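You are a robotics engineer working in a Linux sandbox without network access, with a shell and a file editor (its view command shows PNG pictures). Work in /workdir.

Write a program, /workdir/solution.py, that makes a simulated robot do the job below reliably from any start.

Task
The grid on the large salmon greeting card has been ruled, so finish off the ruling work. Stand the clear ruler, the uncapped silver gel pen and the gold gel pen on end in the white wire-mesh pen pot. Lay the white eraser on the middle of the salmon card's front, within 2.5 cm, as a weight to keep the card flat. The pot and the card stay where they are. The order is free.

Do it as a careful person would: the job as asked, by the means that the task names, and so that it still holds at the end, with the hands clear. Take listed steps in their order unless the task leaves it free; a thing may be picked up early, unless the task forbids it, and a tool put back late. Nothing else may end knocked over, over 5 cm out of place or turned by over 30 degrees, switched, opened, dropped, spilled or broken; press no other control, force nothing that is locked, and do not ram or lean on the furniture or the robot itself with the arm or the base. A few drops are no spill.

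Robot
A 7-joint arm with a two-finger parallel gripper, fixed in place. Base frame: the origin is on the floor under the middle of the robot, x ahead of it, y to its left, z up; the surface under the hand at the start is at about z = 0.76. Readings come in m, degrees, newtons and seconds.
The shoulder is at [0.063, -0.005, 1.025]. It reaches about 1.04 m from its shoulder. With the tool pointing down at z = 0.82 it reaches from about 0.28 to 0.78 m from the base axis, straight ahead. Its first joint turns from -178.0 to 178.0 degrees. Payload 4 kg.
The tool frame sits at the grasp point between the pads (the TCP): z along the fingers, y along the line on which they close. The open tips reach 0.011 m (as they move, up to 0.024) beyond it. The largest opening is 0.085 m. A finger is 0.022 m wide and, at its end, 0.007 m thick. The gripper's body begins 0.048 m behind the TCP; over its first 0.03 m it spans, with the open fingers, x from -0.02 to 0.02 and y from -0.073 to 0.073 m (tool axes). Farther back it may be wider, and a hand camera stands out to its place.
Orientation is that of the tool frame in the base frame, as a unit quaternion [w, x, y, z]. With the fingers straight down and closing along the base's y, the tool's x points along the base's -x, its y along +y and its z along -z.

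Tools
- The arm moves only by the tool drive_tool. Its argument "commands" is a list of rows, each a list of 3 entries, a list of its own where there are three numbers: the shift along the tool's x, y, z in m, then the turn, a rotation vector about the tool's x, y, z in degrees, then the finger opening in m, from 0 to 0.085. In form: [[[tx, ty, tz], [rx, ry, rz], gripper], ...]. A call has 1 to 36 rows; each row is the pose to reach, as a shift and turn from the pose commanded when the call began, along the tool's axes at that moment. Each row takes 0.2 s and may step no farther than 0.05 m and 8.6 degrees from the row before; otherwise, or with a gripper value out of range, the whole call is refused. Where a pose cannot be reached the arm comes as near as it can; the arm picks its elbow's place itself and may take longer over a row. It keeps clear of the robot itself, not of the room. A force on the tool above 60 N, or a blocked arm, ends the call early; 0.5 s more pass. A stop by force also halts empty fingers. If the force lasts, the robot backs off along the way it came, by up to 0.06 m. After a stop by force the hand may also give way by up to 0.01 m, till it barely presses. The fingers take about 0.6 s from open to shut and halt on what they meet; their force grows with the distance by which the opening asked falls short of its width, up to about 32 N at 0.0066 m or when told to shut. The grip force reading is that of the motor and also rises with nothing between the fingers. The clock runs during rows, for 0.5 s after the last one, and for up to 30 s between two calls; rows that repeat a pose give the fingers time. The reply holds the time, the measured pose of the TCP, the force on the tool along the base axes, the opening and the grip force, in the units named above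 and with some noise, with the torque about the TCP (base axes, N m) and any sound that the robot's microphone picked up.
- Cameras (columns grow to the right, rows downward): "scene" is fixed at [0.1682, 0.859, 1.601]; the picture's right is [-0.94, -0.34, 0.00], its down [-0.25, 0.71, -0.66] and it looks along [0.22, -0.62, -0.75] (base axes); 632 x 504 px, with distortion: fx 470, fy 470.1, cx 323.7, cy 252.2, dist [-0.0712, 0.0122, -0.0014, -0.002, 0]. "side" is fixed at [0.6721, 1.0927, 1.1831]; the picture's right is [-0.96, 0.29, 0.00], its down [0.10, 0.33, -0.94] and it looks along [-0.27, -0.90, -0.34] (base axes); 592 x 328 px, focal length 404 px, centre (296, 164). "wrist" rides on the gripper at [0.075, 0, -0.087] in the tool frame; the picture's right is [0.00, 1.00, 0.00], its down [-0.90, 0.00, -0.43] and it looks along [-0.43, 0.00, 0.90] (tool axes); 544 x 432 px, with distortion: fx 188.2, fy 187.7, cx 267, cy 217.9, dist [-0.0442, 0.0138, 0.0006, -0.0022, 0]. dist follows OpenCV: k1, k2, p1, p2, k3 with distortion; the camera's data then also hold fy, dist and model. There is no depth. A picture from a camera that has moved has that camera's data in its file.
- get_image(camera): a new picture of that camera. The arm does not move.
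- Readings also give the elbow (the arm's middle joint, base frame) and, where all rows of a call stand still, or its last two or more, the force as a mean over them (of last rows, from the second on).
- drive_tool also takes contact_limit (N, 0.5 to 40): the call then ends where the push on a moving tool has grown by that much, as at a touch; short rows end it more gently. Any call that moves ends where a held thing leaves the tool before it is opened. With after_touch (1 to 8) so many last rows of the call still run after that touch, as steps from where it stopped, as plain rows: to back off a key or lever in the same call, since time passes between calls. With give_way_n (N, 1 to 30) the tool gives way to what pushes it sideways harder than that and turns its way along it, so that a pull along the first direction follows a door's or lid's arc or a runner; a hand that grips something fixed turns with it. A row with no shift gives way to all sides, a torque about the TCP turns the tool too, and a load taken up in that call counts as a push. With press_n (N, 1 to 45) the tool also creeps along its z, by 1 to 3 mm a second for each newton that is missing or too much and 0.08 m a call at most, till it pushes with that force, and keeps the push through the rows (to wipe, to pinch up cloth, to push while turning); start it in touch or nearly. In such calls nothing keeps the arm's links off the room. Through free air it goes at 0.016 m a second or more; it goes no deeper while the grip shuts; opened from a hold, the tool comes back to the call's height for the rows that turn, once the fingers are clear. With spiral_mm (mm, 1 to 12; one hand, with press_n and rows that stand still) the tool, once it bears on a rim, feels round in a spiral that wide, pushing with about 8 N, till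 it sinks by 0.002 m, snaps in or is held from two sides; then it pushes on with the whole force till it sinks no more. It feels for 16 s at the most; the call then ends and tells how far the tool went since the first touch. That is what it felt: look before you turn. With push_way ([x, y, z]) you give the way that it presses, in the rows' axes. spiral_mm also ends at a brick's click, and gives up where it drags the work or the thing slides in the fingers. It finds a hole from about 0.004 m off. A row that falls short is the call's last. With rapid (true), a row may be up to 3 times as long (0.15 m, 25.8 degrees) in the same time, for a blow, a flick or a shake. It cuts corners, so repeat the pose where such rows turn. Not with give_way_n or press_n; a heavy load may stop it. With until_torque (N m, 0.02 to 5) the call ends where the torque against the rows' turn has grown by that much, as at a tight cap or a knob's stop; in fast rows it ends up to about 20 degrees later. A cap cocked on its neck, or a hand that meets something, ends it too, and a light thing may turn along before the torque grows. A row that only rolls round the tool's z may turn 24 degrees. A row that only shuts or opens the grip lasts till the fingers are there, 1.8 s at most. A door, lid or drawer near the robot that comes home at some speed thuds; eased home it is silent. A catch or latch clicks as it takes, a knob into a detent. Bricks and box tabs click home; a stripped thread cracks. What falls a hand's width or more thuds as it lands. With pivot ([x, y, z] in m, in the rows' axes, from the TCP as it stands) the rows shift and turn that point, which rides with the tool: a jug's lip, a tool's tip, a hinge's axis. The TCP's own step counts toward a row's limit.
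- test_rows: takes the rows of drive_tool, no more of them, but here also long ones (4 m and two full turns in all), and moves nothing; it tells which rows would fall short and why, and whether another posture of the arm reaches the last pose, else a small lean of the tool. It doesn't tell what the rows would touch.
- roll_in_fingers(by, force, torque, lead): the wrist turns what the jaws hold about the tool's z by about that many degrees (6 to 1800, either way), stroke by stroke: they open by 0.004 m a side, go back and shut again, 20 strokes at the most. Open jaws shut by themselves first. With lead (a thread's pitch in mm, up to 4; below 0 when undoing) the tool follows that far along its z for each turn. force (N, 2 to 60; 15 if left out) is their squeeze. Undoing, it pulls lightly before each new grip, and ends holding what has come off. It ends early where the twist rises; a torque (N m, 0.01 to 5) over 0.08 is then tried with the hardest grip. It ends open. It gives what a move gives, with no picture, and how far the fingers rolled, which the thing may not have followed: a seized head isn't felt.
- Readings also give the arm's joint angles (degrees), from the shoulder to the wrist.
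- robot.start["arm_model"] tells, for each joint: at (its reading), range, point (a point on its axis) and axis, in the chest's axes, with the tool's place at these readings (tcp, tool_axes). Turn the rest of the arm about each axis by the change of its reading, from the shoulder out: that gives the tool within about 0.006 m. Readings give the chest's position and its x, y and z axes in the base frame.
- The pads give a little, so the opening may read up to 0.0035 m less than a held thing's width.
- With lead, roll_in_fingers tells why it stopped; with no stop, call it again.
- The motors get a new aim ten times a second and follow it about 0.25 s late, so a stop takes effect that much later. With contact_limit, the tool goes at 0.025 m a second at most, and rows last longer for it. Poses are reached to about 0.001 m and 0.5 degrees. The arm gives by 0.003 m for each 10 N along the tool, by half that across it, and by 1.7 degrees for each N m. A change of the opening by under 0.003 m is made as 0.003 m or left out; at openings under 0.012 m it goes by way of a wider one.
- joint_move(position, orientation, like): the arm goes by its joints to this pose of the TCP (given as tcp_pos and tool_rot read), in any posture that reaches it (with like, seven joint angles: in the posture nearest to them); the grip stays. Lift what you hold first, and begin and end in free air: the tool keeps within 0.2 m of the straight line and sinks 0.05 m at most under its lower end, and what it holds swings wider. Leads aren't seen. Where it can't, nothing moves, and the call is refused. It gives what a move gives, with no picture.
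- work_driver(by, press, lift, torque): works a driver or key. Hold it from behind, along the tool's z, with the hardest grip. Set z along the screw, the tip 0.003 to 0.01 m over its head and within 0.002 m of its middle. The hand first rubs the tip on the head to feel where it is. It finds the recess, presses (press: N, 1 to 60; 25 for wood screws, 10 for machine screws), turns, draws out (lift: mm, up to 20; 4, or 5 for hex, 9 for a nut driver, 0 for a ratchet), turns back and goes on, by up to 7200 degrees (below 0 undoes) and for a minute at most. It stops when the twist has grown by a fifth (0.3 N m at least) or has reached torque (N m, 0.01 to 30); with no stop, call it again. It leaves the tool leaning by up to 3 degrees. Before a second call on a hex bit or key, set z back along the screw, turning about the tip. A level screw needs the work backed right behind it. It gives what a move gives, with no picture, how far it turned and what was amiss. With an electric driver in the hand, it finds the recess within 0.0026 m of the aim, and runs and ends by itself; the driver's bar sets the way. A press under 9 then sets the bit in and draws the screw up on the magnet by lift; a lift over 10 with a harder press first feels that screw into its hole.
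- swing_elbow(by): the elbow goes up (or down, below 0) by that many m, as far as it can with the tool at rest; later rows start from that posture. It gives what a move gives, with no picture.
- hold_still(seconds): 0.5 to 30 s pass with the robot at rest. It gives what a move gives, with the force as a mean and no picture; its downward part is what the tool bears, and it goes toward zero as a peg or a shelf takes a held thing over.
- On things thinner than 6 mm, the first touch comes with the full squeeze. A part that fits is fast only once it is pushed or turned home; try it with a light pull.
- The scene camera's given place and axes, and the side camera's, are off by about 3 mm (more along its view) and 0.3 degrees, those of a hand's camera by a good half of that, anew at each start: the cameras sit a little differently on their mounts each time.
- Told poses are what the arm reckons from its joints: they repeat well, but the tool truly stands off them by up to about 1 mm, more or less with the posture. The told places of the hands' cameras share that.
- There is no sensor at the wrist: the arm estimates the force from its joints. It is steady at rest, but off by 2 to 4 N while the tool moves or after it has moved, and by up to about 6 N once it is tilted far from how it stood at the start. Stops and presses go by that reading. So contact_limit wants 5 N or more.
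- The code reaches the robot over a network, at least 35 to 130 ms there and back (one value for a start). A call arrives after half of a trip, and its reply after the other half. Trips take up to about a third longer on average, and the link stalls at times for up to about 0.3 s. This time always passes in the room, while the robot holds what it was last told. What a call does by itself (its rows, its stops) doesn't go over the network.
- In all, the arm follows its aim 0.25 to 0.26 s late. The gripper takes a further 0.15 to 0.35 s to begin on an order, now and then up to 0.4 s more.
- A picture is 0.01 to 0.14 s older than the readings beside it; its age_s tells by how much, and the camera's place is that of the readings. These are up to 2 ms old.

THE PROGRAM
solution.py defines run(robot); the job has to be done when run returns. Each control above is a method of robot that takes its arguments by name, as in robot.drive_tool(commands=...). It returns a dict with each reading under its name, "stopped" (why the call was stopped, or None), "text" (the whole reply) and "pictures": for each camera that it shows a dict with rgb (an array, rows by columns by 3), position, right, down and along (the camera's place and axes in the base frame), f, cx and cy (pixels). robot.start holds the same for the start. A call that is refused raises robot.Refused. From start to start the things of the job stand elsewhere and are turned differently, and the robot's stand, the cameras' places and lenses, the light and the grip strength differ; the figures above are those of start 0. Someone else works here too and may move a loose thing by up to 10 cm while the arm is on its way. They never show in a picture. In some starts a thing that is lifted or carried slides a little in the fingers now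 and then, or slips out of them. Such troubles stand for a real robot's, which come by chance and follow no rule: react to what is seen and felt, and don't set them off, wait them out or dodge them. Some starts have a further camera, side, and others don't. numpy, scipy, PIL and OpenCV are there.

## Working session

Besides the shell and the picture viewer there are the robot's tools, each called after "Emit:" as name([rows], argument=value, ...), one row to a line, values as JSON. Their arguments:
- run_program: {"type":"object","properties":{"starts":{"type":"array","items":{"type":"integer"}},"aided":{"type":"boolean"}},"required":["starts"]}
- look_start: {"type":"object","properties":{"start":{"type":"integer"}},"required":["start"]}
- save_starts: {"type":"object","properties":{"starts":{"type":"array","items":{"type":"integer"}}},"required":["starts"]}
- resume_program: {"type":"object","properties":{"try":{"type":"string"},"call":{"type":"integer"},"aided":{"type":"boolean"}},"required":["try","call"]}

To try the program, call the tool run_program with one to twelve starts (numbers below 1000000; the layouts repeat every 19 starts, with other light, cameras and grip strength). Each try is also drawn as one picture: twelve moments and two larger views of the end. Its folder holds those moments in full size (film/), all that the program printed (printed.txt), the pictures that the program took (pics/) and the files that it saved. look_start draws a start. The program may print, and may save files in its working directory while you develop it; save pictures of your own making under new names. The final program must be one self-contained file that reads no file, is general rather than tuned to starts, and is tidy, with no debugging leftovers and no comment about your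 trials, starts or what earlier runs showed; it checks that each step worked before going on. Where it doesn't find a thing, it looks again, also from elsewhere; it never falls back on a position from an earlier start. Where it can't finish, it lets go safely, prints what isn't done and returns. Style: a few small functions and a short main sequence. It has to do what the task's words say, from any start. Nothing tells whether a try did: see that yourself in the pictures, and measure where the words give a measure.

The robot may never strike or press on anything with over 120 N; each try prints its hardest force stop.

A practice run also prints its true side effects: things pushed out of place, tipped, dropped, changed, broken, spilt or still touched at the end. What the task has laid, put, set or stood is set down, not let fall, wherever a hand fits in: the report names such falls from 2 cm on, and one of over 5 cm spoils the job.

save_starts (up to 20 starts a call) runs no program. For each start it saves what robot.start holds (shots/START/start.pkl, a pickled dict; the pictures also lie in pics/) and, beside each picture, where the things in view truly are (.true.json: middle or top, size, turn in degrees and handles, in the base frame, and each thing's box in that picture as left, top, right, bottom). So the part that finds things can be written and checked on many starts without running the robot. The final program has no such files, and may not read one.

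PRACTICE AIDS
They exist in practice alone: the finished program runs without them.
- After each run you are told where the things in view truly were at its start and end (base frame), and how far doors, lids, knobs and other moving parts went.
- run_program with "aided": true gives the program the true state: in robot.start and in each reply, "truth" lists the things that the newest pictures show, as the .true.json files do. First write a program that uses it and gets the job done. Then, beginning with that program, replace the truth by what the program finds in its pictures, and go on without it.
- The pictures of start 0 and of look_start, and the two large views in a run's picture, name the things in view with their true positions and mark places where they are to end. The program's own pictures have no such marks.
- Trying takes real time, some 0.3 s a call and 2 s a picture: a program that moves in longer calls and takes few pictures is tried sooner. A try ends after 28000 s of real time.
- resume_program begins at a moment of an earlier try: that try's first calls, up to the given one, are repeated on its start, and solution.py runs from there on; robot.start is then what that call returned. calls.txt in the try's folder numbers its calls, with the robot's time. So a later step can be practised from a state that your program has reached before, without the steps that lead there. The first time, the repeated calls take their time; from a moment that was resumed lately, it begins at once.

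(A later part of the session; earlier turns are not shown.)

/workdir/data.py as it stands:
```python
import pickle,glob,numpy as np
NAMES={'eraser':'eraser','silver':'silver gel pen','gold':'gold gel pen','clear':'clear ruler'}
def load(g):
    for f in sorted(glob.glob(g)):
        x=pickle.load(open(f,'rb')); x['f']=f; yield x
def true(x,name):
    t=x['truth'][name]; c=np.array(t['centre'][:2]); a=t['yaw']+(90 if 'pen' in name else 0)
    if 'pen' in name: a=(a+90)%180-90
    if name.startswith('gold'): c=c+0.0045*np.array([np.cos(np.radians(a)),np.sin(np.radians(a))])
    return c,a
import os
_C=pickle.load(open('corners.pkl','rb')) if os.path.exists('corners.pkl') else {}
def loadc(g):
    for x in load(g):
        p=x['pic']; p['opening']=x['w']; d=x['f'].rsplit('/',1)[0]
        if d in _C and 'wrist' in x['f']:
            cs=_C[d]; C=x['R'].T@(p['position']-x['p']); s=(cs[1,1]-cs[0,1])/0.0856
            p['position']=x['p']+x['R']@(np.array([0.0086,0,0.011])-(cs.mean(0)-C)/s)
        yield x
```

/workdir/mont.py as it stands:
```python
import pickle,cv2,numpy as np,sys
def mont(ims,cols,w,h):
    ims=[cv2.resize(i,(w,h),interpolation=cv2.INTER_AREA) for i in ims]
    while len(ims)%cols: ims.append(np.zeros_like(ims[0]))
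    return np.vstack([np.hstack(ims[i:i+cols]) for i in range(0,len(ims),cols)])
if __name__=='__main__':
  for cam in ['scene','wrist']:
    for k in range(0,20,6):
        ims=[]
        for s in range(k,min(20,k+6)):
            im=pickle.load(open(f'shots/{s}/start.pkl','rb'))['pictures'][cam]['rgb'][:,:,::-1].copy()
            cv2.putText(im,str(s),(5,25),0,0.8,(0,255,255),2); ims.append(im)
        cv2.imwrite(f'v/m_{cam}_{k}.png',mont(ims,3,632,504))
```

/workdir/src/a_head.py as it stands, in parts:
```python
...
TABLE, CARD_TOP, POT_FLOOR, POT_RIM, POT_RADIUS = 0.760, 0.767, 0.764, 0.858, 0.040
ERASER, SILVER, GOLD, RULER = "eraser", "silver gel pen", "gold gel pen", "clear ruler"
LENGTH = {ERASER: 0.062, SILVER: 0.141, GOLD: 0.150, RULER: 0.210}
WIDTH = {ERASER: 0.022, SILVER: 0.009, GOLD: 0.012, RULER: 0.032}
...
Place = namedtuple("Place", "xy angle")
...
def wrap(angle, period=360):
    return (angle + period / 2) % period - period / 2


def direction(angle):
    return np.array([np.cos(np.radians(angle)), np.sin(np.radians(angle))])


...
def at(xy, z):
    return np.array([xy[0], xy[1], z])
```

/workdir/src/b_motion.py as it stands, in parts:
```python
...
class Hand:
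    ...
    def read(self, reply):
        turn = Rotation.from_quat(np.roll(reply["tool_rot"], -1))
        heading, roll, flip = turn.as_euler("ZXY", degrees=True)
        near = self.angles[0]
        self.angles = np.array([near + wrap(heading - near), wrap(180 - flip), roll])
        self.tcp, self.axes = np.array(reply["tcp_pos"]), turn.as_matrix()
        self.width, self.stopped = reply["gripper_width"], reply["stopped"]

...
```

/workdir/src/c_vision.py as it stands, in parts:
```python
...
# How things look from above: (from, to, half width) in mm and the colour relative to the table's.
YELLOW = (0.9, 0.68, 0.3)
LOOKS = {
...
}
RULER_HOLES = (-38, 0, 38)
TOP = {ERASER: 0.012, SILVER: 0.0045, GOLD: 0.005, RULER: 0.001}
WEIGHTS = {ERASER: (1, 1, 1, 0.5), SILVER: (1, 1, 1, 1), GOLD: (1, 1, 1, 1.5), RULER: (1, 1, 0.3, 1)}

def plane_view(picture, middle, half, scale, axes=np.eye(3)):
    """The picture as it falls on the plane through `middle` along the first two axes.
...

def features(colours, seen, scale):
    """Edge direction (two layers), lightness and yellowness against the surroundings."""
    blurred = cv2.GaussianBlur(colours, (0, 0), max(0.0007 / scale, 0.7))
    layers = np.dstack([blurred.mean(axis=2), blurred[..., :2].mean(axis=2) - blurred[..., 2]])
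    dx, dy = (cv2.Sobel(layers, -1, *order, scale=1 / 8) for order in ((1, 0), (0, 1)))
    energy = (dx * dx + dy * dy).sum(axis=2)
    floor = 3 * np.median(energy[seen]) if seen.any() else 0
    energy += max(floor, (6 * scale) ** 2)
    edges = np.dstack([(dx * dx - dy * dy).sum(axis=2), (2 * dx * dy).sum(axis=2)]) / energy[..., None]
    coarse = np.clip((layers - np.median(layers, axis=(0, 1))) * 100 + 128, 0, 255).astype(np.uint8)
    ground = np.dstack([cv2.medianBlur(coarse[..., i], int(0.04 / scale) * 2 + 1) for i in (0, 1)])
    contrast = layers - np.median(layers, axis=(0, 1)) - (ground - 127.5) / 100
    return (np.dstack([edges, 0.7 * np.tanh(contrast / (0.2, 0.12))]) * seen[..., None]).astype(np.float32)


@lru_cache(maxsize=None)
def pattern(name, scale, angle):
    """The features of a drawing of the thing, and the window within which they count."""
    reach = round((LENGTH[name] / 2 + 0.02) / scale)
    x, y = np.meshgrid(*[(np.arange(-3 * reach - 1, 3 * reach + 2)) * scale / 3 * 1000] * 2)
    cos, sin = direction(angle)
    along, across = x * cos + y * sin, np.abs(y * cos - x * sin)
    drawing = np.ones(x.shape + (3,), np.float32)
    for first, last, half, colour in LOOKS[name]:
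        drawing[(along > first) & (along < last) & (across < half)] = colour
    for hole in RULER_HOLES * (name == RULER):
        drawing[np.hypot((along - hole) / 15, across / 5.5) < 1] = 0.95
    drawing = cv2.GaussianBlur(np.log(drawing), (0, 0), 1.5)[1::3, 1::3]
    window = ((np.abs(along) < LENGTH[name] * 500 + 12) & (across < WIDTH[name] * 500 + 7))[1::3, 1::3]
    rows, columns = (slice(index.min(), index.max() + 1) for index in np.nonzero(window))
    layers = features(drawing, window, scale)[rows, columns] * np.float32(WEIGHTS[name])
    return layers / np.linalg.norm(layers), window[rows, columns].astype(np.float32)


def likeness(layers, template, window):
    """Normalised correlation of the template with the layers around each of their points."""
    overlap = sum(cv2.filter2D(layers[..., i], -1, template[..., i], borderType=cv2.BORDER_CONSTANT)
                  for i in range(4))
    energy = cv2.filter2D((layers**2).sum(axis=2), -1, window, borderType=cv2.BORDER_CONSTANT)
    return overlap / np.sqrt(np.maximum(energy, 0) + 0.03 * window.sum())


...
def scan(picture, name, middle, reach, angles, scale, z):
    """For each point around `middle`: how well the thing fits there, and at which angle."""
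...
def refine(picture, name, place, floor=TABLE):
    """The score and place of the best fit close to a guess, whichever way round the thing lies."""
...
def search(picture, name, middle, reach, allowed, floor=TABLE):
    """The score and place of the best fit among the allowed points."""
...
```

View /workdir/v/a.png

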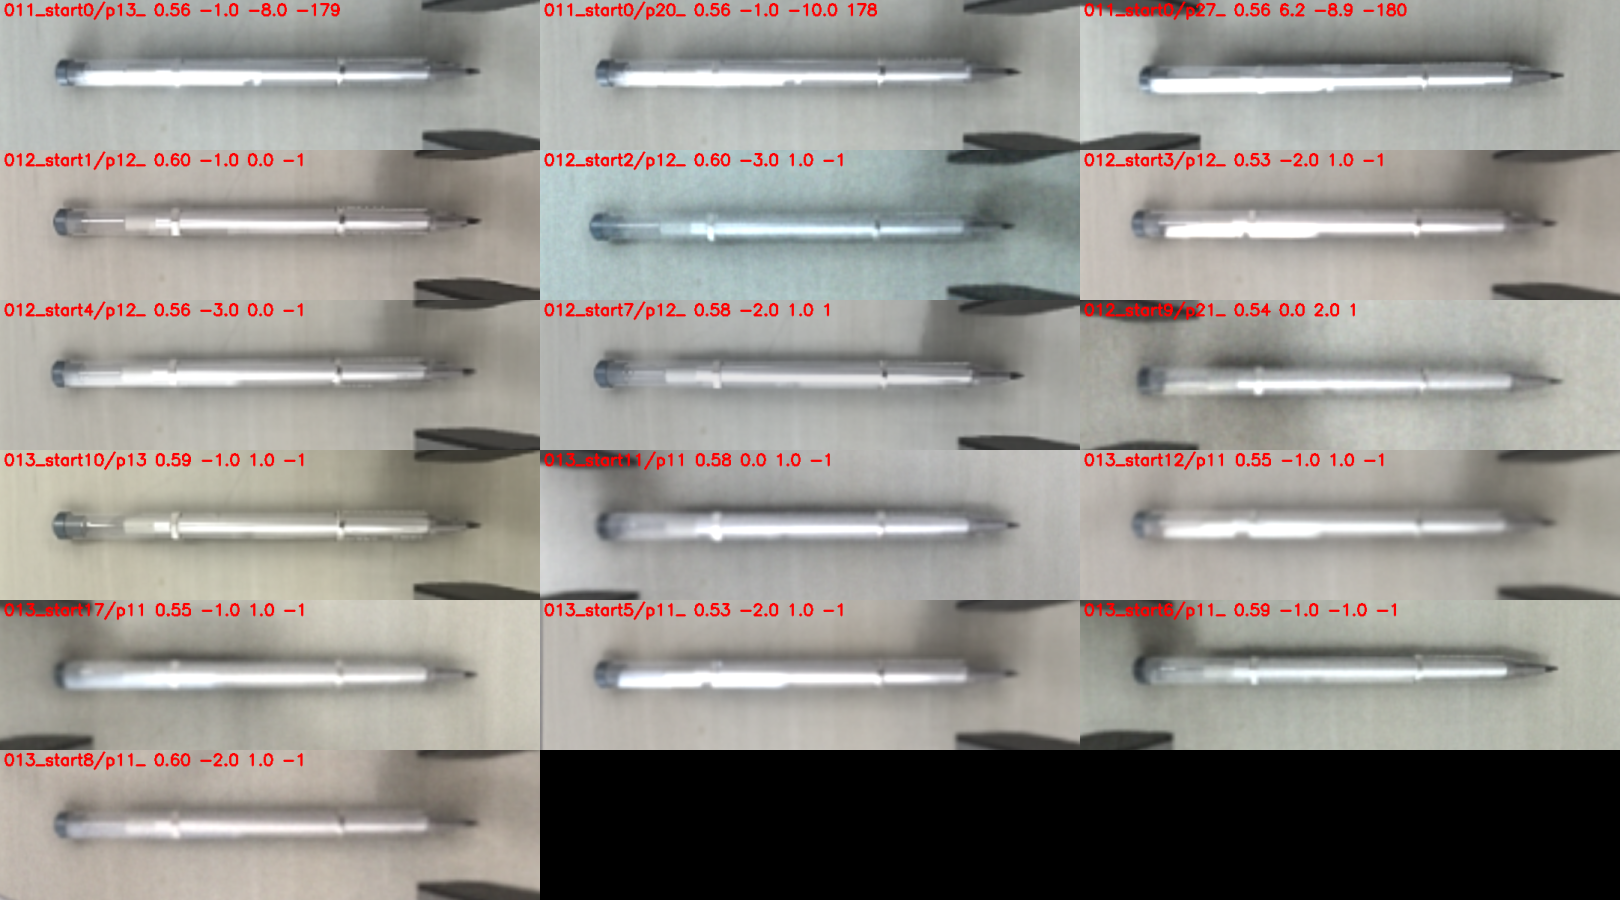

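```bash
cd /workdir && cat > t4.py <<'E'
import sys,time
exec(open('src/a_head.py').read()+open('src/b_motion.py').read()+open('src/c_vision.py').read())
from data import *
from mont import mont
np.set_printoptions(suppress=True,precision=2,linewidth=220)
out=[]
for k,n in NAMES.items():
  L=[]
  for x in loadc(f'runs/01[123]_*/*close_{k}*'):
    p=x['pic']; c,a=true(x,n)
    ax=Rotation.from_euler('Z',a,degrees=True).as_matrix()
    col,seen=plane_view(p,at(c,TABLE+TOP[n]),(0.12,0.025),0.0005,ax)
    col=col-np.median(col[seen],axis=0); col[~seen]=np.nan; L.append(col)
  m=np.nanmedian(L,0); m=np.exp((m+m[::-1])/2)
  out.append(cv2.resize(np.nan_to_num(np.clip(m*170,0,255)).astype(np.uint8)[:,:,::-1],None,fx=3,fy=3))
  print(k)
  for s in {'eraser':[-20,0,20],'silver':[-67,-55,-30,0,40,58,66],'gold':[-71,-55,-30,0,30,58,72],'clear':[-80,-38,-19,0]}[k]:
    print('  ',s,m[50:92:2,240+2*s-3:240+2*s+4].mean((1,2)), m[50,240+2*s])
cv2.imwrite('v/a.png',np.vstack(out))
E
python t4.py 2>/dev/null
```

```text
eraser
   -20 [0.91 0.96 1.09 1.16 1.17 1.17 1.17 1.18 1.18 1.17 1.16 0.96 0.77 0.75 0.78 0.8  0.83 0.86 0.88 0.9  0.91] [0.88 0.9  0.92]
   0 [0.86 0.9  1.03 1.12 1.13 1.13 1.13 1.13 1.13 1.14 1.13 0.95 0.72 0.7  0.72 0.74 0.77 0.8  0.82 0.84 0.86] [0.81 0.84 0.86]
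   20 [1.09 1.09 1.1  1.1  1.11 1.11 1.11 1.1  1.1  1.08 1.01 0.79 0.71 0.71 0.74 0.78 0.81 0.83 0.83 0.84 0.84] [1.07 1.09 1.11]
silver
   -67 [0.8  0.77 0.73 0.67 0.7  0.75 0.8  0.83 0.88 0.94 0.97 1.   1.01 1.02 1.03 1.03 1.03 1.04 1.05 1.05 1.06] [0.77 0.81 0.87]
   -55 [1.16 1.07 1.07 1.07 0.97 0.91 0.9  0.92 0.95 0.97 0.98 0.99 1.   1.01 1.01 1.02 1.02 1.03 1.03 1.04 1.04] [1.12 1.15 1.22]
   -30 [1.4  1.31 1.22 1.13 0.98 0.82 0.78 0.8  0.85 0.9  0.94 0.96 0.98 1.   1.01 1.02 1.02 1.03 1.03 1.04 1.05] [1.34 1.37 1.45]
   0 [1.41 1.27 1.13 0.97 0.88 0.81 0.77 0.81 0.86 0.92 0.96 0.98 1.   1.01 1.02 1.03 1.04 1.04 1.04 1.05 1.05] [1.37 1.39 1.47]
   40 [1.21 1.09 0.98 0.83 0.76 0.75 0.72 0.72 0.75 0.79 0.81 0.83 0.84 0.85 0.86 0.87 0.88 0.89 0.9  0.91 0.92] [1.17 1.2  1.26]
   58 [0.67 0.63 0.62 0.65 0.66 0.67 0.69 0.72 0.75 0.78 0.8  0.82 0.84 0.84 0.85 0.85 0.85 0.85 0.85 0.93 1.03] [0.66 0.66 0.68]
   66 [0.58 0.64 0.74 0.8  0.81 0.81 0.81 0.82 0.84 0.85 0.85 0.86 0.86 0.87 0.87 0.87 0.88 0.89 0.89 0.94 1.01] [0.58 0.57 0.58]
gold
   -71 [0.87 0.85 0.8  0.75 0.73 0.78 0.82 0.86 0.92 0.97 1.01 1.03 1.04 1.05 1.06 1.06 1.06 1.06 1.06 1.07 1.07] [1.01 0.91 0.7 ]
   -55 [1.14 1.1  1.06 1.01 0.95 0.92 0.9  0.92 0.94 0.98 0.99 1.   1.01 1.02 1.03 1.03 1.04 1.04 1.04 1.05 1.05] [1.09 1.11 1.2 ]
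   -30 [1.09 1.03 0.92 0.87 0.83 0.78 0.74 0.79 0.85 0.91 0.95 0.98 1.   1.01 1.02 1.03 1.04 1.05 1.06 1.06 1.06] [1.25 1.15 0.87]
   0 [1.1  1.   0.88 0.85 0.84 0.81 0.77 0.81 0.86 0.91 0.96 0.99 1.01 1.03 1.03 1.04 1.04 1.05 1.06 1.06 1.06] [1.25 1.16 0.87]
   30 [1.09 1.   0.91 0.82 0.79 0.77 0.77 0.75 0.77 0.8  0.84 0.88 0.92 0.95 0.96 0.98 0.99 0.99 1.   1.01 1.01] [1.18 1.11 0.98]
   58 [0.76 0.74 0.71 0.7  0.68 0.65 0.64 0.63 0.65 0.68 0.67 0.69 0.7  0.72 0.74 0.75 0.76 0.77 0.77 0.75 0.83] [0.75 0.75 0.79]
   72 [0.64 0.64 0.63 0.63 0.65 0.7  0.72 0.74 0.76 0.78 0.79 0.81 0.82 0.84 0.85 0.85 0.85 0.85 0.85 0.86 0.85] [0.83 0.69 0.38]
clear
   -80 [1.08 1.08 1.08 1.08 1.08 1.08 1.08 1.07 1.07 1.07 1.07 1.08 1.07 1.07 1.06 1.05 0.98 0.92 0.9  0.91 0.92] [1.05 1.07 1.12]
   -38 [0.93 0.93 0.92 0.92 0.91 0.91 0.99 1.06 1.07 1.08 1.08 1.08 1.08 1.07 1.06 1.05 0.98 0.92 0.93 0.94 0.94] [0.94 0.93 0.91]
   -19 [1.07 1.08 1.08 1.08 1.08 1.08 1.07 1.07 1.07 1.07 1.07 1.07 1.07 1.07 1.06 1.05 0.98 0.94 0.94 0.95 0.95] [1.05 1.07 1.11]
   0 [0.94 0.94 0.94 0.92 0.91 0.93 1.   1.05 1.07 1.07 1.07 1.07 1.07 1.07 1.06 1.04 0.97 0.93 0.92 0.94 0.94] [0.96 0.95 0.92]
```

View /workdir/v/a.png

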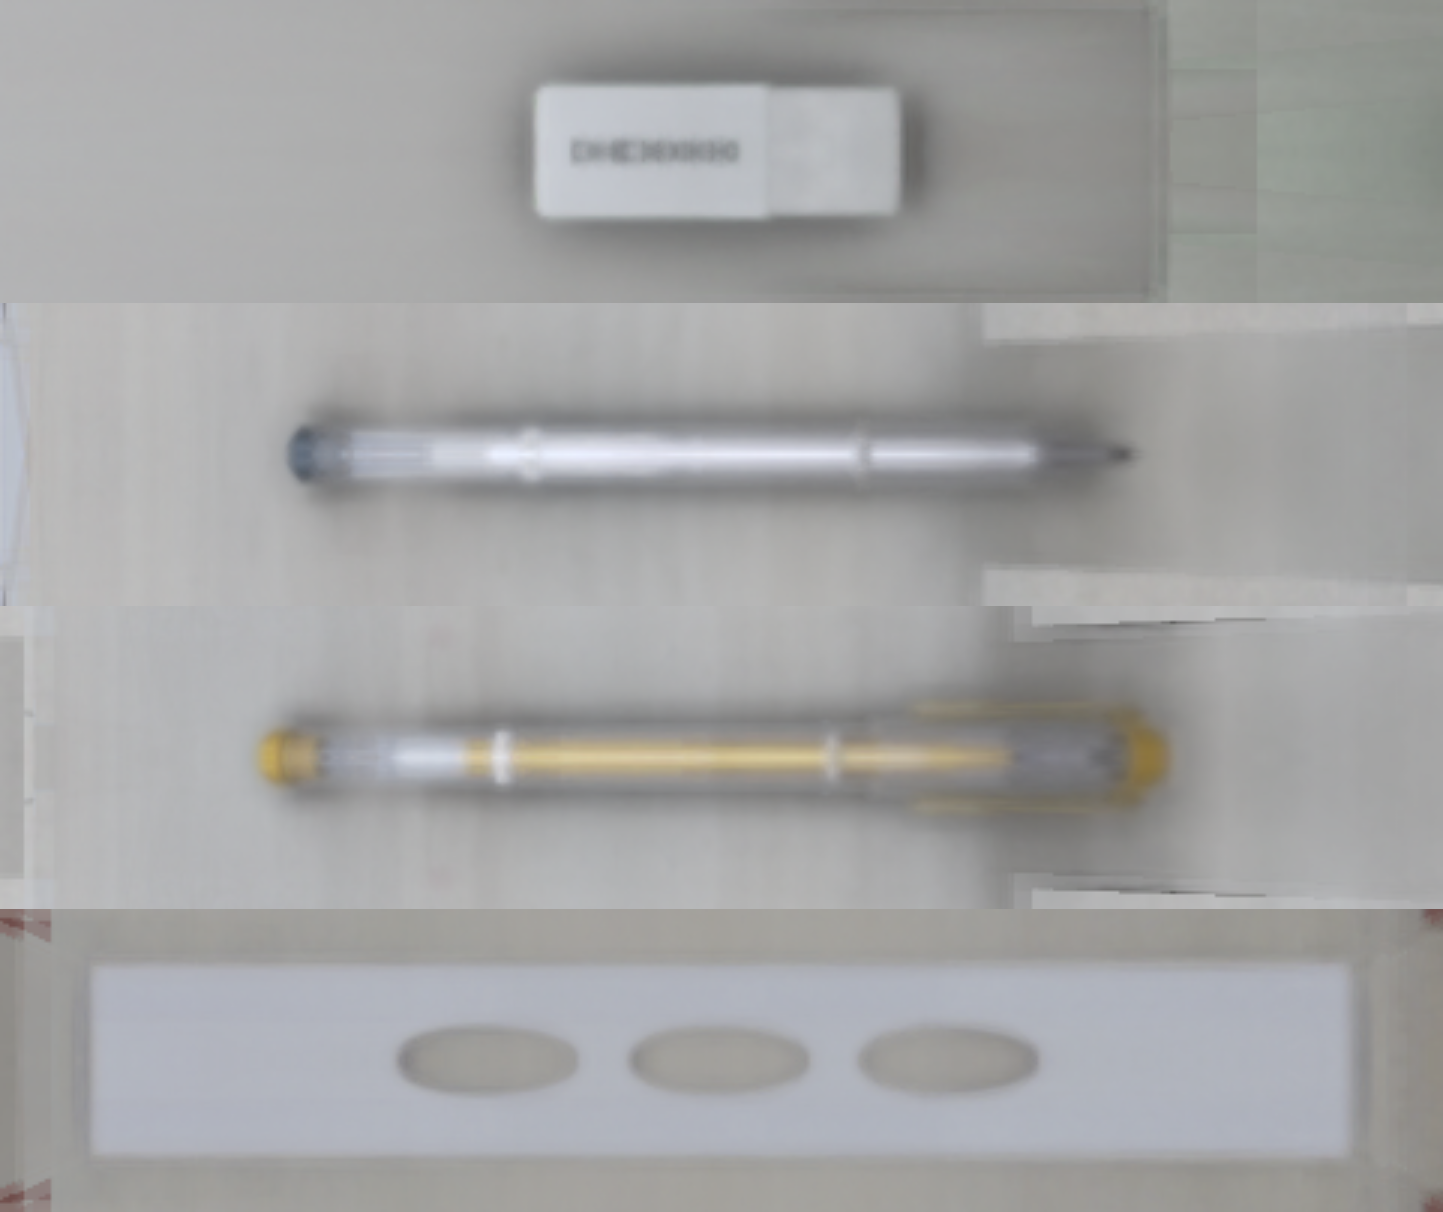

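```bash
cd /workdir && python - <<'E'
s=open('src/c_vision.py').read()
a=s.index('YELLOW = '); b=s.index('RULER_HOLES =')
s=s[:a]+'''YELLOW = (1.1, 0.9, 0.5)
LOOKS = {
    ERASER: [(-39, 39, 19, 0.92), (-35, 35, 15, 0.8), (-31, 31, 11, 1.15)],
    SILVER: [(-72, 68, 9.5, 0.92), (-70, 60, 7.5, 0.8), (-62, 53, 3.8, 1.1), (-40, 53, 2, 1.35),
             (-70.5, -65, 4.5, 0.5), (53, 64, 3, 0.65), (64, 70.5, 1.2, 0.45)],
    GOLD: [(-75, 75, 9.5, 0.92), (-73, 73, 7.5, 0.8), (-65, -43, 3.8, 1.05), (-42, 48, 2.2, (1.25, 1.1, 0.7)),
           (48, 66, 5, 0.75), (-75, -67, 4.5, YELLOW), (66, 75, 5, YELLOW)],
    RULER: [(-105, 105, 16, (1.06, 1.1, 1.2))],
}
'''+s[b:]
s=s.replace("< 1] = 0.95","< 1] = 1")
open('src/c_vision.py','w').write(s)
E
cat > ev1.py <<'E'
import sys,time
exec(open('src/a_head.py').read()+open('src/b_motion.py').read()+open('src/c_vision.py').read())
from data import *
np.set_printoptions(suppress=True,precision=2,linewidth=200)
for k in sys.argv[1:]:
    n=NAMES[k]; E=[]
    for x in loadc(f'runs/01[123]_*/*close_{k}*'):
        p=x['pic']; c,a=true(x,n); t=time.time()
        s,pl=refine(p,n,Place(c+[0.0033,-0.0024],a+2))
        d=pl.xy-c
        e=[s,1000*d@direction(a),1000*d@direction(a+90),wrap(pl.angle-a,180 if k in('eraser','clear') else 360)]; E.append(e)
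        if max(map(abs,e[1:]))>2.4: print('  ',x['f'][5:22],np.array(e))
    E=np.array(E); print(k,'score',E[:,0].min().round(2),E[:,0].max().round(2),'mean',E[:,1:].mean(0),'std',E[:,1:].std(0))
E
python ev1.py eraser silver gold clear
cat > ev2.py <<'E'
import sys,time
exec(open('src/a_head.py').read()+open('src/b_motion.py').read()+open('src/c_vision.py').read())
from data import *
cv2.setNumThreads(1)
np.set_printoptions(suppress=True,precision=2,linewidth=200)
G=sys.argv[1]
for k in sys.argv[2:]:
    n=NAMES[k]; T=[];F=[]
    for x in loadc(G):
        p=x['pic']; 
        if 'pen pot' not in x['truth']: continue
        pot=np.array(x['truth']['pen pot']['centre'][:2])
        mid=p['position'][:2]+0.06*direction(x['angles'][0]+180)
        lying=n in x['truth'] and x['truth'][n]['foot_top_z'][1]<0.778
        c,a=true(x,n) if n in x['truth'] else (np.zeros(2),0)
        base=lambda q:(np.linalg.norm(q,axis=1)<0.78)&(q[:,0]>0.2)&(np.linalg.norm(q-pot,axis=1)>0.05)
        t=time.time()
        s,pl=search(p,n,mid,0.25,lambda q:base(q)&((np.linalg.norm(q-c,axis=1)>0.03)|(not lying)))
        if pl is not None and not(lying and np.linalg.norm(pl.xy-c)<0.1 and abs((pl.xy-c)@direction(a+90))<0.01): F.append((round(float(s),2),x['f'][5:22],pl.xy.round(2).tolist()))
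        if lying and np.linalg.norm(c-mid)<0.12:
            s,pl=search(p,n,mid,0.25,base); d=pl.xy-c
            T.append((round(float(s),2),x['f'][5:22],round(1000*d@direction(a)),round(1000*d@direction(a+90)),round(wrap(pl.angle-a,180 if k in('eraser','clear') else 360))))
    print(k,len(T),len(F),time.time()-t)
    for t in sorted(T)[:6]: print('  true',t)
    for t in T:
        if max(map(abs,t[2:]))>4: print('  BAD',t)
    for t in sorted(F)[::-1][:6]: print('  false',t)
E
(timeout 560 python ev2.py 'runs/01[123]_*/*view*' eraser silver > o1.txt & timeout 560 python ev2.py 'runs/01[123]_*/*view*' gold clear > o2.txt; wait); cat o1.txt o2.txt
```

```text
eraser score 0.64 0.71 mean [-0.61  0.11 -0.24] std [1.07 0.64 0.42]
   012_start2/p12_wr [ 0.6 -2.7  1.6  1. ]
   012_start4/p12_wr [ 0.64 -2.7  -0.4  -1.  ]
   012_start9/p21_wr [0.66 0.3  2.6  0.  ]
silver score 0.59 0.7 mean [-0.95  0.54 -0.62] std [0.97 0.9  0.7 ]
gold score 0.59 0.73 mean [-0.34  0.03 -0.07] std [0.72 0.62 0.26]
   012_start4/p30_wr [ 0.71  0.22 -2.41  0.  ]
   012_start9/p33_wr [ 0.69  5.67 -1.7   0.  ]
   012_start9/p45_wr [ 0.79 -0.3  -2.6   0.  ]
   013_start12/p31_w [ 0.75 -1.7  -2.4   0.  ]
clear score 0.66 0.83 mean [-0.12 -0.34  0.  ] std [1.41 1.13 0.41]
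eraser 8 56 1.3810091018676758
  true (0.59, '013_start12/p04_w', 0, -2, 1)
  true (0.6, '013_start12/p03_w', 0, -1, 0)
  true (0.61, '013_start5/p03_wr', 0, -1, 1)
  true (0.61, '013_start5/p04_wr', 0, -1, 1)
  true (0.63, '013_start11/p03_w', -1, -2, -1)
  true (0.64, '013_start11/p04_w', -1, -2, 1)
  false (0.46, '013_start12/p03_w', [0.53, 0.57])
  false (0.46, '013_start11/p01_w', [0.53, -0.12])
  false (0.45, '013_start5/p03_wr', [0.53, 0.57])
  false (0.45, '013_start17/p01_w', [0.58, -0.13])
  false (0.44, '013_start12/p01_w', [0.47, -0.22])
  false (0.43, '013_start17/p02_w', [0.61, 0.45])
silver 13 46 2.0339467525482178
  true (0.61, '013_start12/p10_w', -3, 2, -1)
  true (0.62, '013_start10/p02_w', -1, 1, 0)
  true (0.62, '013_start10/p12_w', -1, 1, -1)
  true (0.62, '013_start12/p02_w', -1, 2, 1)
  true (0.62, '013_start17/p10_w', -2, 1, -1)
  true (0.62, '013_start5/p02_wr', 1, 1, 1)
  false (0.56, '013_start5/p04_wr', [0.38, 0.45])
  false (0.56, '013_start5/p03_wr', [0.38, 0.45])
  false (0.55, '013_start17/p04_w', [0.43, 0.35])
  false (0.54, '013_start5/p18_wr', [0.37, 0.45])
  false (0.54, '013_start17/p03_w', [0.43, 0.35])
  false (0.54, '013_start12/p04_w', [0.39, 0.45])
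gold 22 21 2.2253172397613525
  true (0.52, '013_start5/p18_wr', -1, -3, 0)
  true (0.53, '013_start12/p04_w', -2, -3, 0)
  true (0.55, '013_start12/p18_w', -2, -2, 0)
  true (0.55, '013_start5/p03_wr', 0, -2, 0)
  true (0.55, '013_start5/p04_wr', 0, -1, 0)
  true (0.58, '013_start12/p03_w', -2, -1, -1)
  false (0.62, '013_start8/p01_wr', [0.6, -0.09])
  false (0.6, '013_start5/p01_wr', [0.55, -0.08])
  false (0.6, '013_start12/p01_w', [0.55, -0.08])
  false (0.53, '013_start6/p01_wr', [0.6, -0.13])
  false (0.49, '013_start10/p01_w', [0.55, -0.13])
  false (0.42, '013_start17/p01_w', [0.21, 0.08])
clear 26 8 3.7285587787628174
  true (0.68, '013_start12/p26_w', -1, 1, -1)
  true (0.68, '013_start8/p10_wr', 1, 3, 0)
  true (0.69, '013_start12/p18_w', -1, 0, -1)
  true (0.69, '013_start12/p30_w', -2, 0, 0)
  true (0.69, '013_start8/p02_wr', 1, 3, 0)
  true (0.7, '013_start11/p10_w', 1, -2, 0)
  false (0.34, '013_start11/p03_w', [0.21, 0.5])
  false (0.32, '013_start5/p01_wr', [0.21, 0.02])
  false (0.31, '013_start6/p01_wr', [0.26, 0.12])
  false (0.3, '013_start11/p01_w', [0.64, -0.07])
  false (0.29, '013_start8/p01_wr', [0.26, 0.13])
  false (0.29, '013_start10/p01_w', [0.36, -0.18])
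```

```bash
cd /workdir && python - <<'E'
s=open('src/c_vision.py').read()
a=s.index('def features'); b=s.index('@lru_cache')
s=s[:a]+'''def features(colours, seen, scale):
    """Edge direction (two layers), and lightness, yellowness and redness against the surroundings."""
    blurred = cv2.GaussianBlur(colours, (0, 0), max(0.0007 / scale, 0.7))
    layers = (blurred - np.median(blurred, axis=(0, 1))) @ np.float32([[1 / 3, 0.3, 1], [1 / 3, 0.7, -1], [1 / 3, -1, 0]])
    dx, dy = (cv2.Sobel(layers[..., :2], -1, *order, scale=1 / 8) for order in ((1, 0), (0, 1)))
    energy = (dx * dx + dy * dy).sum(axis=2)
    floor = 3 * np.median(energy[seen]) if seen.any() else 0
    energy += max(floor, (6 * scale) ** 2)
    edges = np.dstack([(dx * dx - dy * dy).sum(axis=2), (2 * dx * dy).sum(axis=2)]) / energy[..., None]
    coarse = np.clip(layers * 100 + 128, 0, 255).astype(np.uint8)
    contrast = layers - (cv2.medianBlur(coarse, int(0.04 / scale) * 2 + 1) - 127.5) / 100
    return (np.dstack([edges, 0.7 * np.tanh(contrast / (0.2, 0.12, 0.25))]) * seen[..., None]).astype(np.float32)


'''+s[b:]
s=s.replace("WEIGHTS = {ERASER: (1, 1, 1, 0.5), SILVER: (1, 1, 1, 1), GOLD: (1, 1, 1, 1.5), RULER: (1, 1, 0.3, 1)}",
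"WEIGHTS = {ERASER: (1, 1, 1, 1, 2), SILVER: (1, 1, 1, 2, 2), GOLD: (1, 1, 1, 2, 3), RULER: (1, 1, 0.3, 1, 0.5)}")
s=s.replace("for i in range(4))","for i in range(template.shape[2]))")
open('src/c_vision.py','w').write(s)
E
cat > ev2.py <<'E'
import sys,time
exec(open('src/a_head.py').read()+open('src/b_motion.py').read()+open('src/c_vision.py').read())
from data import *
cv2.setNumThreads(1)
np.set_printoptions(suppress=True,precision=2,linewidth=200)
G=sys.argv[1]
def seg(q,c,a,h):
    d=q-c; u=direction(a); return np.linalg.norm(d-np.clip(d@u,-h,h)[:,None]*u,axis=1)
for k in sys.argv[2:]:
    n=NAMES[k]; T=[];F=[];O=[]
    for x in loadc(G):
        p=x['pic']; 
        if 'pen pot' not in x['truth'] or p['along'][2]>-0.9: continue
        pot=np.array(x['truth']['pen pot']['centre'][:2])
        mid=p['position'][:2]+0.06*direction(x['angles'][0]+180)
        ly={m:true(x,m) for m in NAMES.values() if m in x['truth'] and x['truth'][m]['foot_top_z'][1]<0.778}
        t=time.time()
        scores,points,turns=scan(p,n,mid,0.3,range(0,180,4),0.002,TABLE+TOP[n])
        base=(np.linalg.norm(points,axis=1)<0.85)&(points[:,0]>0.2)&(np.linalg.norm(points-pot,axis=1)>0.05)
        def best(mask):
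            if not mask.any(): return 0,Place(np.zeros(2),0)
            b=np.where(mask,scores,-1).argmax(); return refine(p,n,Place(points[b],turns[b]))
        free=base.copy()
        for m,(c,a) in ly.items():
            near=seg(points,c,a,0.15 if m!=ERASER else 0.04)<0.025
            if m==n or ('pen' in m and 'pen' in n): free&=~near
            if m!=n and 'pen' in m and 'pen' in n:
                s,pl=best(base&near); O.append((round(float(s),2),x['f'][5:22],pl.xy.round(2).tolist()))
        s,pl=best(free); F.append((round(float(s),2),x['f'][5:22],pl.xy.round(2).tolist()))
        if n in ly and np.linalg.norm(ly[n][0]-mid)<0.15:
            c,a=ly[n]; s,pl=best(base&(seg(points,c,a,0.15)<0.025)); d=pl.xy-c
            T.append((round(float(s),2),x['f'][5:22],round(1000*d@direction(a)),round(1000*d@direction(a+90)),round(wrap(pl.angle-a,180 if k in('eraser','clear') else 360))))
    print(k,len(T),len(F),time.time()-t)
    for t in sorted(T)[:5]: print('  true',t)
    for t in T:
        if max(map(abs,t[2:]))>4: print('  BAD',t)
    for t in sorted(F)[::-1][:5]: print('  false',t)
    for t in sorted(O)[::-1][:3]: print('  other',t)
E
python ev1.py eraser silver gold clear
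(timeout 500 python ev2.py 'runs/01[123]_*/*view*' eraser silver > o1.txt & timeout 500 python ev2.py 'runs/01[123]_*/*view*' gold clear > o2.txt; wait); cat o1.txt o2.txt
```

```text
eraser score 0.64 0.71 mean [-0.61  0.11 -0.12] std [1.07 0.64 0.32]
   012_start2/p12_wr [ 0.59 -2.7   1.6   1.  ]
   012_start4/p12_wr [ 0.63 -2.7  -0.4  -1.  ]
   012_start9/p21_wr [0.64 0.3  2.6  0.  ]
silver score 0.58 0.69 mean [-0.95  0.54 -0.62] std [0.97 0.9  0.7 ]
gold score 0.6 0.75 mean [-0.56 -0.26  0.  ] std [0.52 0.64 0.  ]
   012_start4/p30_wr [ 0.7   0.22 -2.41  0.  ]
   012_start9/p33_wr [ 0.68  5.67 -1.7   0.  ]
   012_start9/p45_wr [ 0.79 -0.3  -2.6   0.  ]
   013_start12/p31_w [ 0.74 -1.7  -2.4   0.  ]
clear score 0.65 0.82 mean [-0.12 -0.34  0.  ] std [1.41 1.13 0.41]
eraser 10 56 1.6702744960784912
  true (0.59, '013_start12/p04_w', 0, -2, 1)
  true (0.6, '013_start12/p03_w', 0, -1, 0)
  true (0.61, '013_start5/p03_wr', 0, -1, 1)
  true (0.61, '013_start5/p04_wr', 0, -1, 1)
  true (0.62, '013_start6/p04_wr', 3, 1, 2)
  false (0.47, '013_start5/p04_wr', [0.53, 0.57])
  false (0.46, '013_start12/p03_w', [0.53, 0.57])
  false (0.45, '013_start5/p03_wr', [0.53, 0.57])
  false (0.44, '013_start5/p18_wr', [0.56, 0.55])
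  false (0.44, '013_start5/p02_wr', [0.56, 0.55])
silver 14 56 2.2503223419189453
  true (0.6, '013_start10/p02_w', -1, 1, 0)
  true (0.6, '013_start10/p12_w', -1, 1, 0)
  true (0.6, '013_start12/p10_w', -3, 2, -1)
  true (0.61, '013_start12/p02_w', -1, 2, 1)
  true (0.61, '013_start17/p10_w', -2, 1, -1)
  false (0.46, '013_start12/p01_w', [0.72, -0.14])
  false (0.44, '013_start5/p01_wr', [0.73, -0.14])
  false (0.44, '013_start11/p01_w', [0.32, 0.24])
  false (0.42, '013_start5/p10_wr', [0.4, 0.43])
  false (0.41, '013_start5/p02_wr', [0.4, 0.43])
  other (0.47, '013_start5/p18_wr', [0.37, 0.45])
  other (0.47, '013_start5/p04_wr', [0.38, 0.45])
  other (0.47, '013_start5/p03_wr', [0.38, 0.45])
gold 24 56 2.2154765129089355
  true (0.53, '013_start5/p18_wr', -1, -3, 0)
  true (0.55, '013_start12/p04_w', -2, -3, 0)
  true (0.55, '013_start5/p04_wr', -1, -2, 0)
  true (0.56, '013_start12/p18_w', -2, -2, 0)
  true (0.56, '013_start5/p03_wr', 0, -2, 0)
  false (0.57, '013_start8/p01_wr', [0.6, -0.09])
  false (0.54, '013_start12/p01_w', [0.55, -0.08])
  false (0.53, '013_start5/p01_wr', [0.55, -0.1])
  false (0.49, '013_start6/p01_wr', [0.6, -0.14])
  false (0.47, '013_start6/p10_wr', [0.24, 0.4])
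  other (0.41, '013_start5/p02_wr', [0.38, 0.27])
  other (0.39, '013_start5/p10_wr', [0.38, 0.27])
  other (0.38, '013_start6/p01_wr', [0.43, 0.22])
clear 37 56 2.809366226196289
  true (0.67, '013_start8/p10_wr', 1, 3, 0)
  true (0.68, '013_start12/p26_w', -1, 1, -1)
  true (0.68, '013_start8/p02_wr', 1, 3, 0)
  true (0.69, '013_start11/p10_w', 1, -2, 0)
  true (0.69, '013_start11/p26_w', 1, -1, 0)
  false (0.41, '013_start17/p10_w', [0.26, 0.38])
  false (0.39, '013_start17/p18_w', [0.26, 0.4])
  false (0.38, '013_start17/p04_w', [0.26, 0.4])
  false (0.38, '013_start17/p02_w', [0.26, 0.4])
  false (0.38, '013_start10/p28_w', [0.21, 0.56])
```

```bash
cd /workdir && sed -i 's|np.float32(\[\[1 / 3, 0.3, 1\], \[1 / 3, 0.7, -1\], \[1 / 3, -1, 0\]\])|TINTS|; s|^TOP = |TINTS = np.float32([(1 / 3, 1 / 3, 1 / 3), (0, 1, -1), (1, -1.3, 0.3)]).T\nTOP = |' src/c_vision.py && cat > t5.py <<'E'
import sys,time
exec(open('src/a_head.py').read()+open('src/b_motion.py').read()+open('src/c_vision.py').read())
from data import *
from mont import mont
ims=[]
for g in sys.argv[1:]:
  for x in loadc(g):
    p=x['pic']
    if 'pen pot' not in x['seen']: continue
    c=np.array(x['truth']['pen pot']['centre'][:2])
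    col,seen=plane_view(p,at(c,POT_RIM),(0.06,0.06),0.0006)
    if seen.mean()<0.3: continue
    im=np.clip(np.exp(col)-8,0,255).astype(np.uint8)[:,:,::-1].copy(); im[~seen]//=2
    cv2.circle(im,(100,100),int(0.045/0.0006),(0,0,255),1)
    cv2.putText(im,x['f'][14:20],(5,15),0,0.5,(0,0,255),2); ims.append(im)
print(len(ims))
cv2.imwrite('v/a.png',mont(ims[:48],8,201,201))
E
python t5.py 'runs/013_*/*p0[12]*view*' 'runs/013_start[56]/*pot_*' 'runs/012_start[2379]/*pot_*' 'runs/013_start[568]/*top*'; python ev1.py gold clear; python ev2.py 'runs/013_start[568]/*view*' gold
```

```text
36
gold score 0.58 0.73 mean [-0.56 -0.11  0.  ] std [0.52 0.59 0.  ]
   012_start4/p30_wr [ 0.7   0.22 -2.41  0.  ]
   012_start9/p33_wr [ 0.68  5.67 -1.7   0.  ]
   012_start9/p45_wr [ 0.77 -0.3  -2.6   0.  ]
   013_start12/p31_w [ 0.74 -1.7  -2.4   0.  ]
clear score 0.63 0.81 mean [-0.12 -0.34  0.  ] std [1.41 1.13 0.41]
gold 10 24 2.12868595123291
  true (0.51, '013_start5/p18_wr', -1, -3, 0)
  true (0.54, '013_start5/p04_wr', -1, -2, 0)
  true (0.55, '013_start5/p03_wr', 0, -2, 0)
  true (0.62, '013_start6/p03_wr', 0, -2, -1)
  true (0.62, '013_start8/p18_wr', -1, 0, 0)
  false (0.42, '013_start5/p10_wr', [0.38, 0.43])
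  false (0.37, '013_start5/p04_wr', [0.39, 0.43])
  false (0.34, '013_start6/p10_wr', [0.44, 0.38])
  false (0.34, '013_start6/p02_wr', [0.67, 0.48])
  false (0.34, '013_start5/p02_wr', [0.62, 0.53])
  other (0.42, '013_start6/p01_wr', [0.43, 0.22])
  other (0.42, '013_start5/p02_wr', [0.38, 0.27])
  other (0.41, '013_start5/p10_wr', [0.38, 0.27])
```

View /workdir/v/a.png

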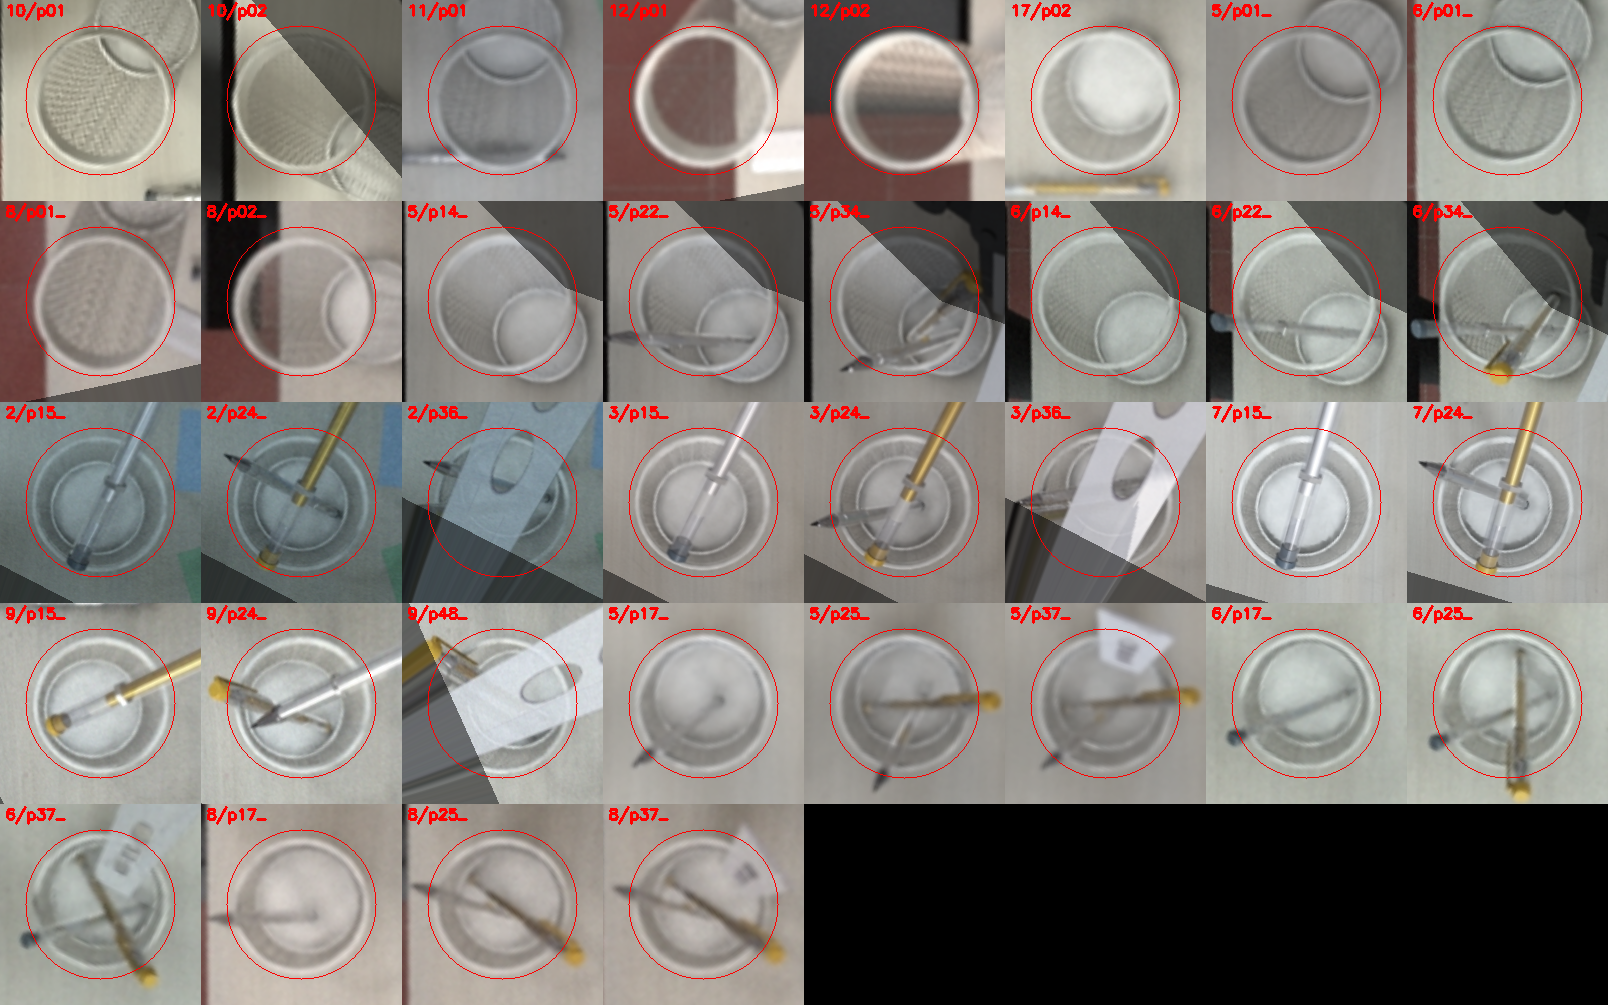

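```bash
cd /workdir && python - <<'E'
s=open('src/a_head.py').read()
s=s.replace('''ERASER, SILVER, GOLD, RULER = "eraser", "silver gel pen", "gold gel pen", "clear ruler"
LENGTH = {ERASER: 0.062, SILVER: 0.141, GOLD: 0.150, RULER: 0.210}''','''ERASER, SILVER, GOLD, RULER, POT = "eraser", "silver gel pen", "gold gel pen", "clear ruler", "pen pot"
LENGTH = {ERASER: 0.062, SILVER: 0.141, GOLD: 0.150, RULER: 0.210, POT: 0.084}''')
open('src/a_head.py','w').write(s)
s=open('src/c_vision.py').read()
s=s.replace("RULER_HOLES = (-38, 0, 38)\n","OVALS = {RULER: [(middle, 15, 5.5, 1) for middle in (-38, 0, 38)],\n         POT: [(0, 42, 42, 1.15), (0, 38, 38, 0.9), (0, 34, 34, 1)]}\n")
s=s.replace("RULER: 0.001}","RULER: 0.001, POT: POT_RIM - TABLE}")
s=s.replace("RULER: (1, 1, 0.3, 1, 0.5)}","RULER: (1, 1, 0.3, 1, 0.5),\n           POT: (1, 1, 0.6, 0, 0)}")
a=s.index("    for first, last, half, colour in LOOKS[name]:"); b=s.index("    rows, columns = (slice")
s=s[:a]+'''    for first, last, half, colour in LOOKS.get(name, ()):
        drawing[(along > first) & (along < last) & (across < half)] = colour
    for middle, long, short, colour in OVALS.get(name, ()):
        drawing[np.hypot((along - middle) / long, across / short) < 1] = colour
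    window = cv2.distanceTransform(np.uint8((drawing == 1).all(axis=2)), cv2.DIST_L2, 3)[1::3, 1::3] < 0.018 / scale
    drawing = cv2.GaussianBlur(np.log(drawing), (0, 0), 1.5)[1::3, 1::3]
'''+s[b:]
open('src/c_vision.py','w').write(s)
E
cat > ev3.py <<'E'
import sys,time
exec(open('src/a_head.py').read()+open('src/b_motion.py').read()+open('src/c_vision.py').read())
from data import *
np.set_printoptions(suppress=True,precision=2,linewidth=200)
for g in sys.argv[1:]:
  T=[];F=[]
  for x in loadc(g):
    p=x['pic']
    if POT not in x['truth']: continue
    c=np.array(x['truth'][POT]['centre'][:2]); mid=p['position'][:2]
    sc,pts,_=scan(p,POT,mid,0.3,[0],0.002,POT_RIM)
    near=np.linalg.norm(pts-c,axis=1)<0.015
    b=np.where(near,-1,sc).argmax(); F.append((round(float(sc[b]),2),x['f'][5:28],pts[b].round(2).tolist(),c.round(2).tolist()))
    if near.any() and plane_view(p,at(c,POT_RIM),(.04,.04),.004)[1].mean()>0.7:
        b=np.where(near,sc,-1).argmax(); s2,p2,_=scan(p,POT,pts[b],0.01,[0],0.001,POT_RIM)
        T.append((round(float(sc[b]),2),round(float(s2.max()),2),x['f'][5:28],((p2[s2.argmax()]-c)*1000).round().tolist()))
  print(g,len(T),len(F)); 
  for t in sorted(T)[:6]: print('  true',t)
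  E=np.array([t[3] for t in T]); print('  err',E.mean(0),E.std(0),abs(E).max(0))
  for t in sorted(F)[::-1][:5]: print('  false',t)
E
python ev1.py eraser silver gold clear; python ev3.py 'runs/01[123]*/*view*' 'runs/013*/*pot_*' 'runs/01[123]*/*top_*'
```

```text
eraser score 0.6 0.69 mean [-0.55  0.11 -0.24] std [1.04 0.64 0.42]
   012_start2/p12_wr [ 0.6 -2.7  1.6  0. ]
   012_start3/p12_wr [ 0.64 -2.7   0.6  -1.  ]
   012_start4/p12_wr [ 0.64 -3.7  -0.4  -1.  ]
   012_start9/p21_wr [0.64 0.3  2.6  0.  ]
   013_start12/p11_w [ 0.67 -2.7   0.6  -1.  ]
   013_start5/p11_wr [ 0.63 -2.7   0.6  -1.  ]
silver score 0.56 0.69 mean [-1.51  0.47 -0.44] std [1.13 0.93 0.61]
gold score 0.57 0.73 mean [-0.56 -0.11 -0.07] std [0.52 0.59 0.26]
   012_start4/p30_wr [ 0.72  0.22 -2.41  0.  ]
   012_start9/p33_wr [ 0.72  5.67 -1.7   0.  ]
   012_start9/p45_wr [ 0.79 -0.3  -2.6   0.  ]
   013_start12/p31_w [ 0.75 -1.7  -2.4   0.  ]
clear score 0.63 0.82 mean [-0.15 -0.34  0.  ] std [1.44 1.13 0.41]
runs/01[123]*/*view* 21 56
  true (0.33, 0.35, '013_start11/p26_wrist_v', [-2.0, 2.0])
  true (0.42, 0.4, '013_start10/p02_wrist_v', [1.0, 1.0])
  true (0.43, 0.4, '013_start8/p26_wrist_vi', [1.0, 2.0])
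  true (0.44, 0.43, '013_start12/p26_wrist_v', [1.0, 2.0])
  true (0.46, 0.47, '013_start17/p26_wrist_v', [-1.0, -0.0])
  true (0.49, 0.51, '013_start11/p01_wrist_v', [-1.0, -1.0])
  err [0.05 0.48] [1.46 1.79] [3. 4.]
  false (0.52, '013_start5/p01_wrist_vi', [0.34, -0.01], [0.32, 0.02])
  false (0.48, '013_start17/p01_wrist_v', [0.45, 0.17], [0.47, 0.26])
  false (0.48, '013_start11/p01_wrist_v', [0.41, 0.03], [0.4, 0.08])
  false (0.47, '013_start8/p01_wrist_vi', [0.35, 0.13], [0.32, 0.2])
  false (0.47, '013_start17/p03_wrist_v', [0.52, 0.65], [0.47, 0.26])
runs/013*/*pot_* 20 21
  true (0.28, 0.31, '013_start10/p24_wrist_p', [0.0, 1.0])
  true (0.3, 0.34, '013_start12/p34_wrist_p', [-1.0, 1.0])
  true (0.32, 0.34, '013_start8/p34_wrist_po', [0.0, 2.0])
  true (0.33, 0.34, '013_start6/p34_wrist_po', [0.0, -0.0])
  true (0.34, 0.35, '013_start12/p22_wrist_p', [0.0, -0.0])
  true (0.38, 0.41, '013_start11/p22_wrist_p', [-0.0, 2.0])
  err [0.3 0.9] [0.64 0.77] [2. 2.]
  false (0.41, '013_start17/p22_wrist_p', [0.55, 0.55], [0.47, 0.26])
  false (0.4, '013_start5/p34_wrist_po', [0.48, 0.11], [0.32, 0.02])
  false (0.39, '013_start8/p14_wrist_po', [0.2, 0.21], [0.32, 0.2])
  false (0.39, '013_start17/p34_wrist_p', [0.54, 0.54], [0.46, 0.26])
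  false (0.39, '013_start17/p14_wrist_p', [0.54, 0.55], [0.47, 0.26])
runs/01[123]*/*top_* 41 41
  true (0.29, 0.33, '011_start0/p56_wrist_to', [-1.0, 0.0])
  true (0.3, 0.31, '013_start12/p37_wrist_t', [-1.0, -1.0])
  true (0.31, 0.38, '013_start6/p37_wrist_to', [0.0, -1.0])
  true (0.35, 0.38, '013_start5/p37_wrist_to', [-0.0, 1.0])
  true (0.35, 0.39, '013_start10/p39_wrist_t', [0.0, 1.0])
  true (0.35, 0.39, '013_start8/p37_wrist_to', [-1.0, 1.0])
  err [-0.85  0.41] [0.72 1.1 ] [2. 2.]
  false (0.48, '013_start12/p37_wrist_t', [0.13, 0.32], [0.23, 0.21])
  false (0.47, '013_start12/p25_wrist_t', [0.14, 0.31], [0.23, 0.21])
  false (0.47, '013_start12/p17_wrist_t', [0.14, 0.31], [0.23, 0.21])
  false (0.47, '013_start10/p39_wrist_t', [0.18, 0.22], [0.31, 0.09])
  false (0.45, '013_start8/p25_wrist_to', [0.22, 0.3], [0.32, 0.2])
```

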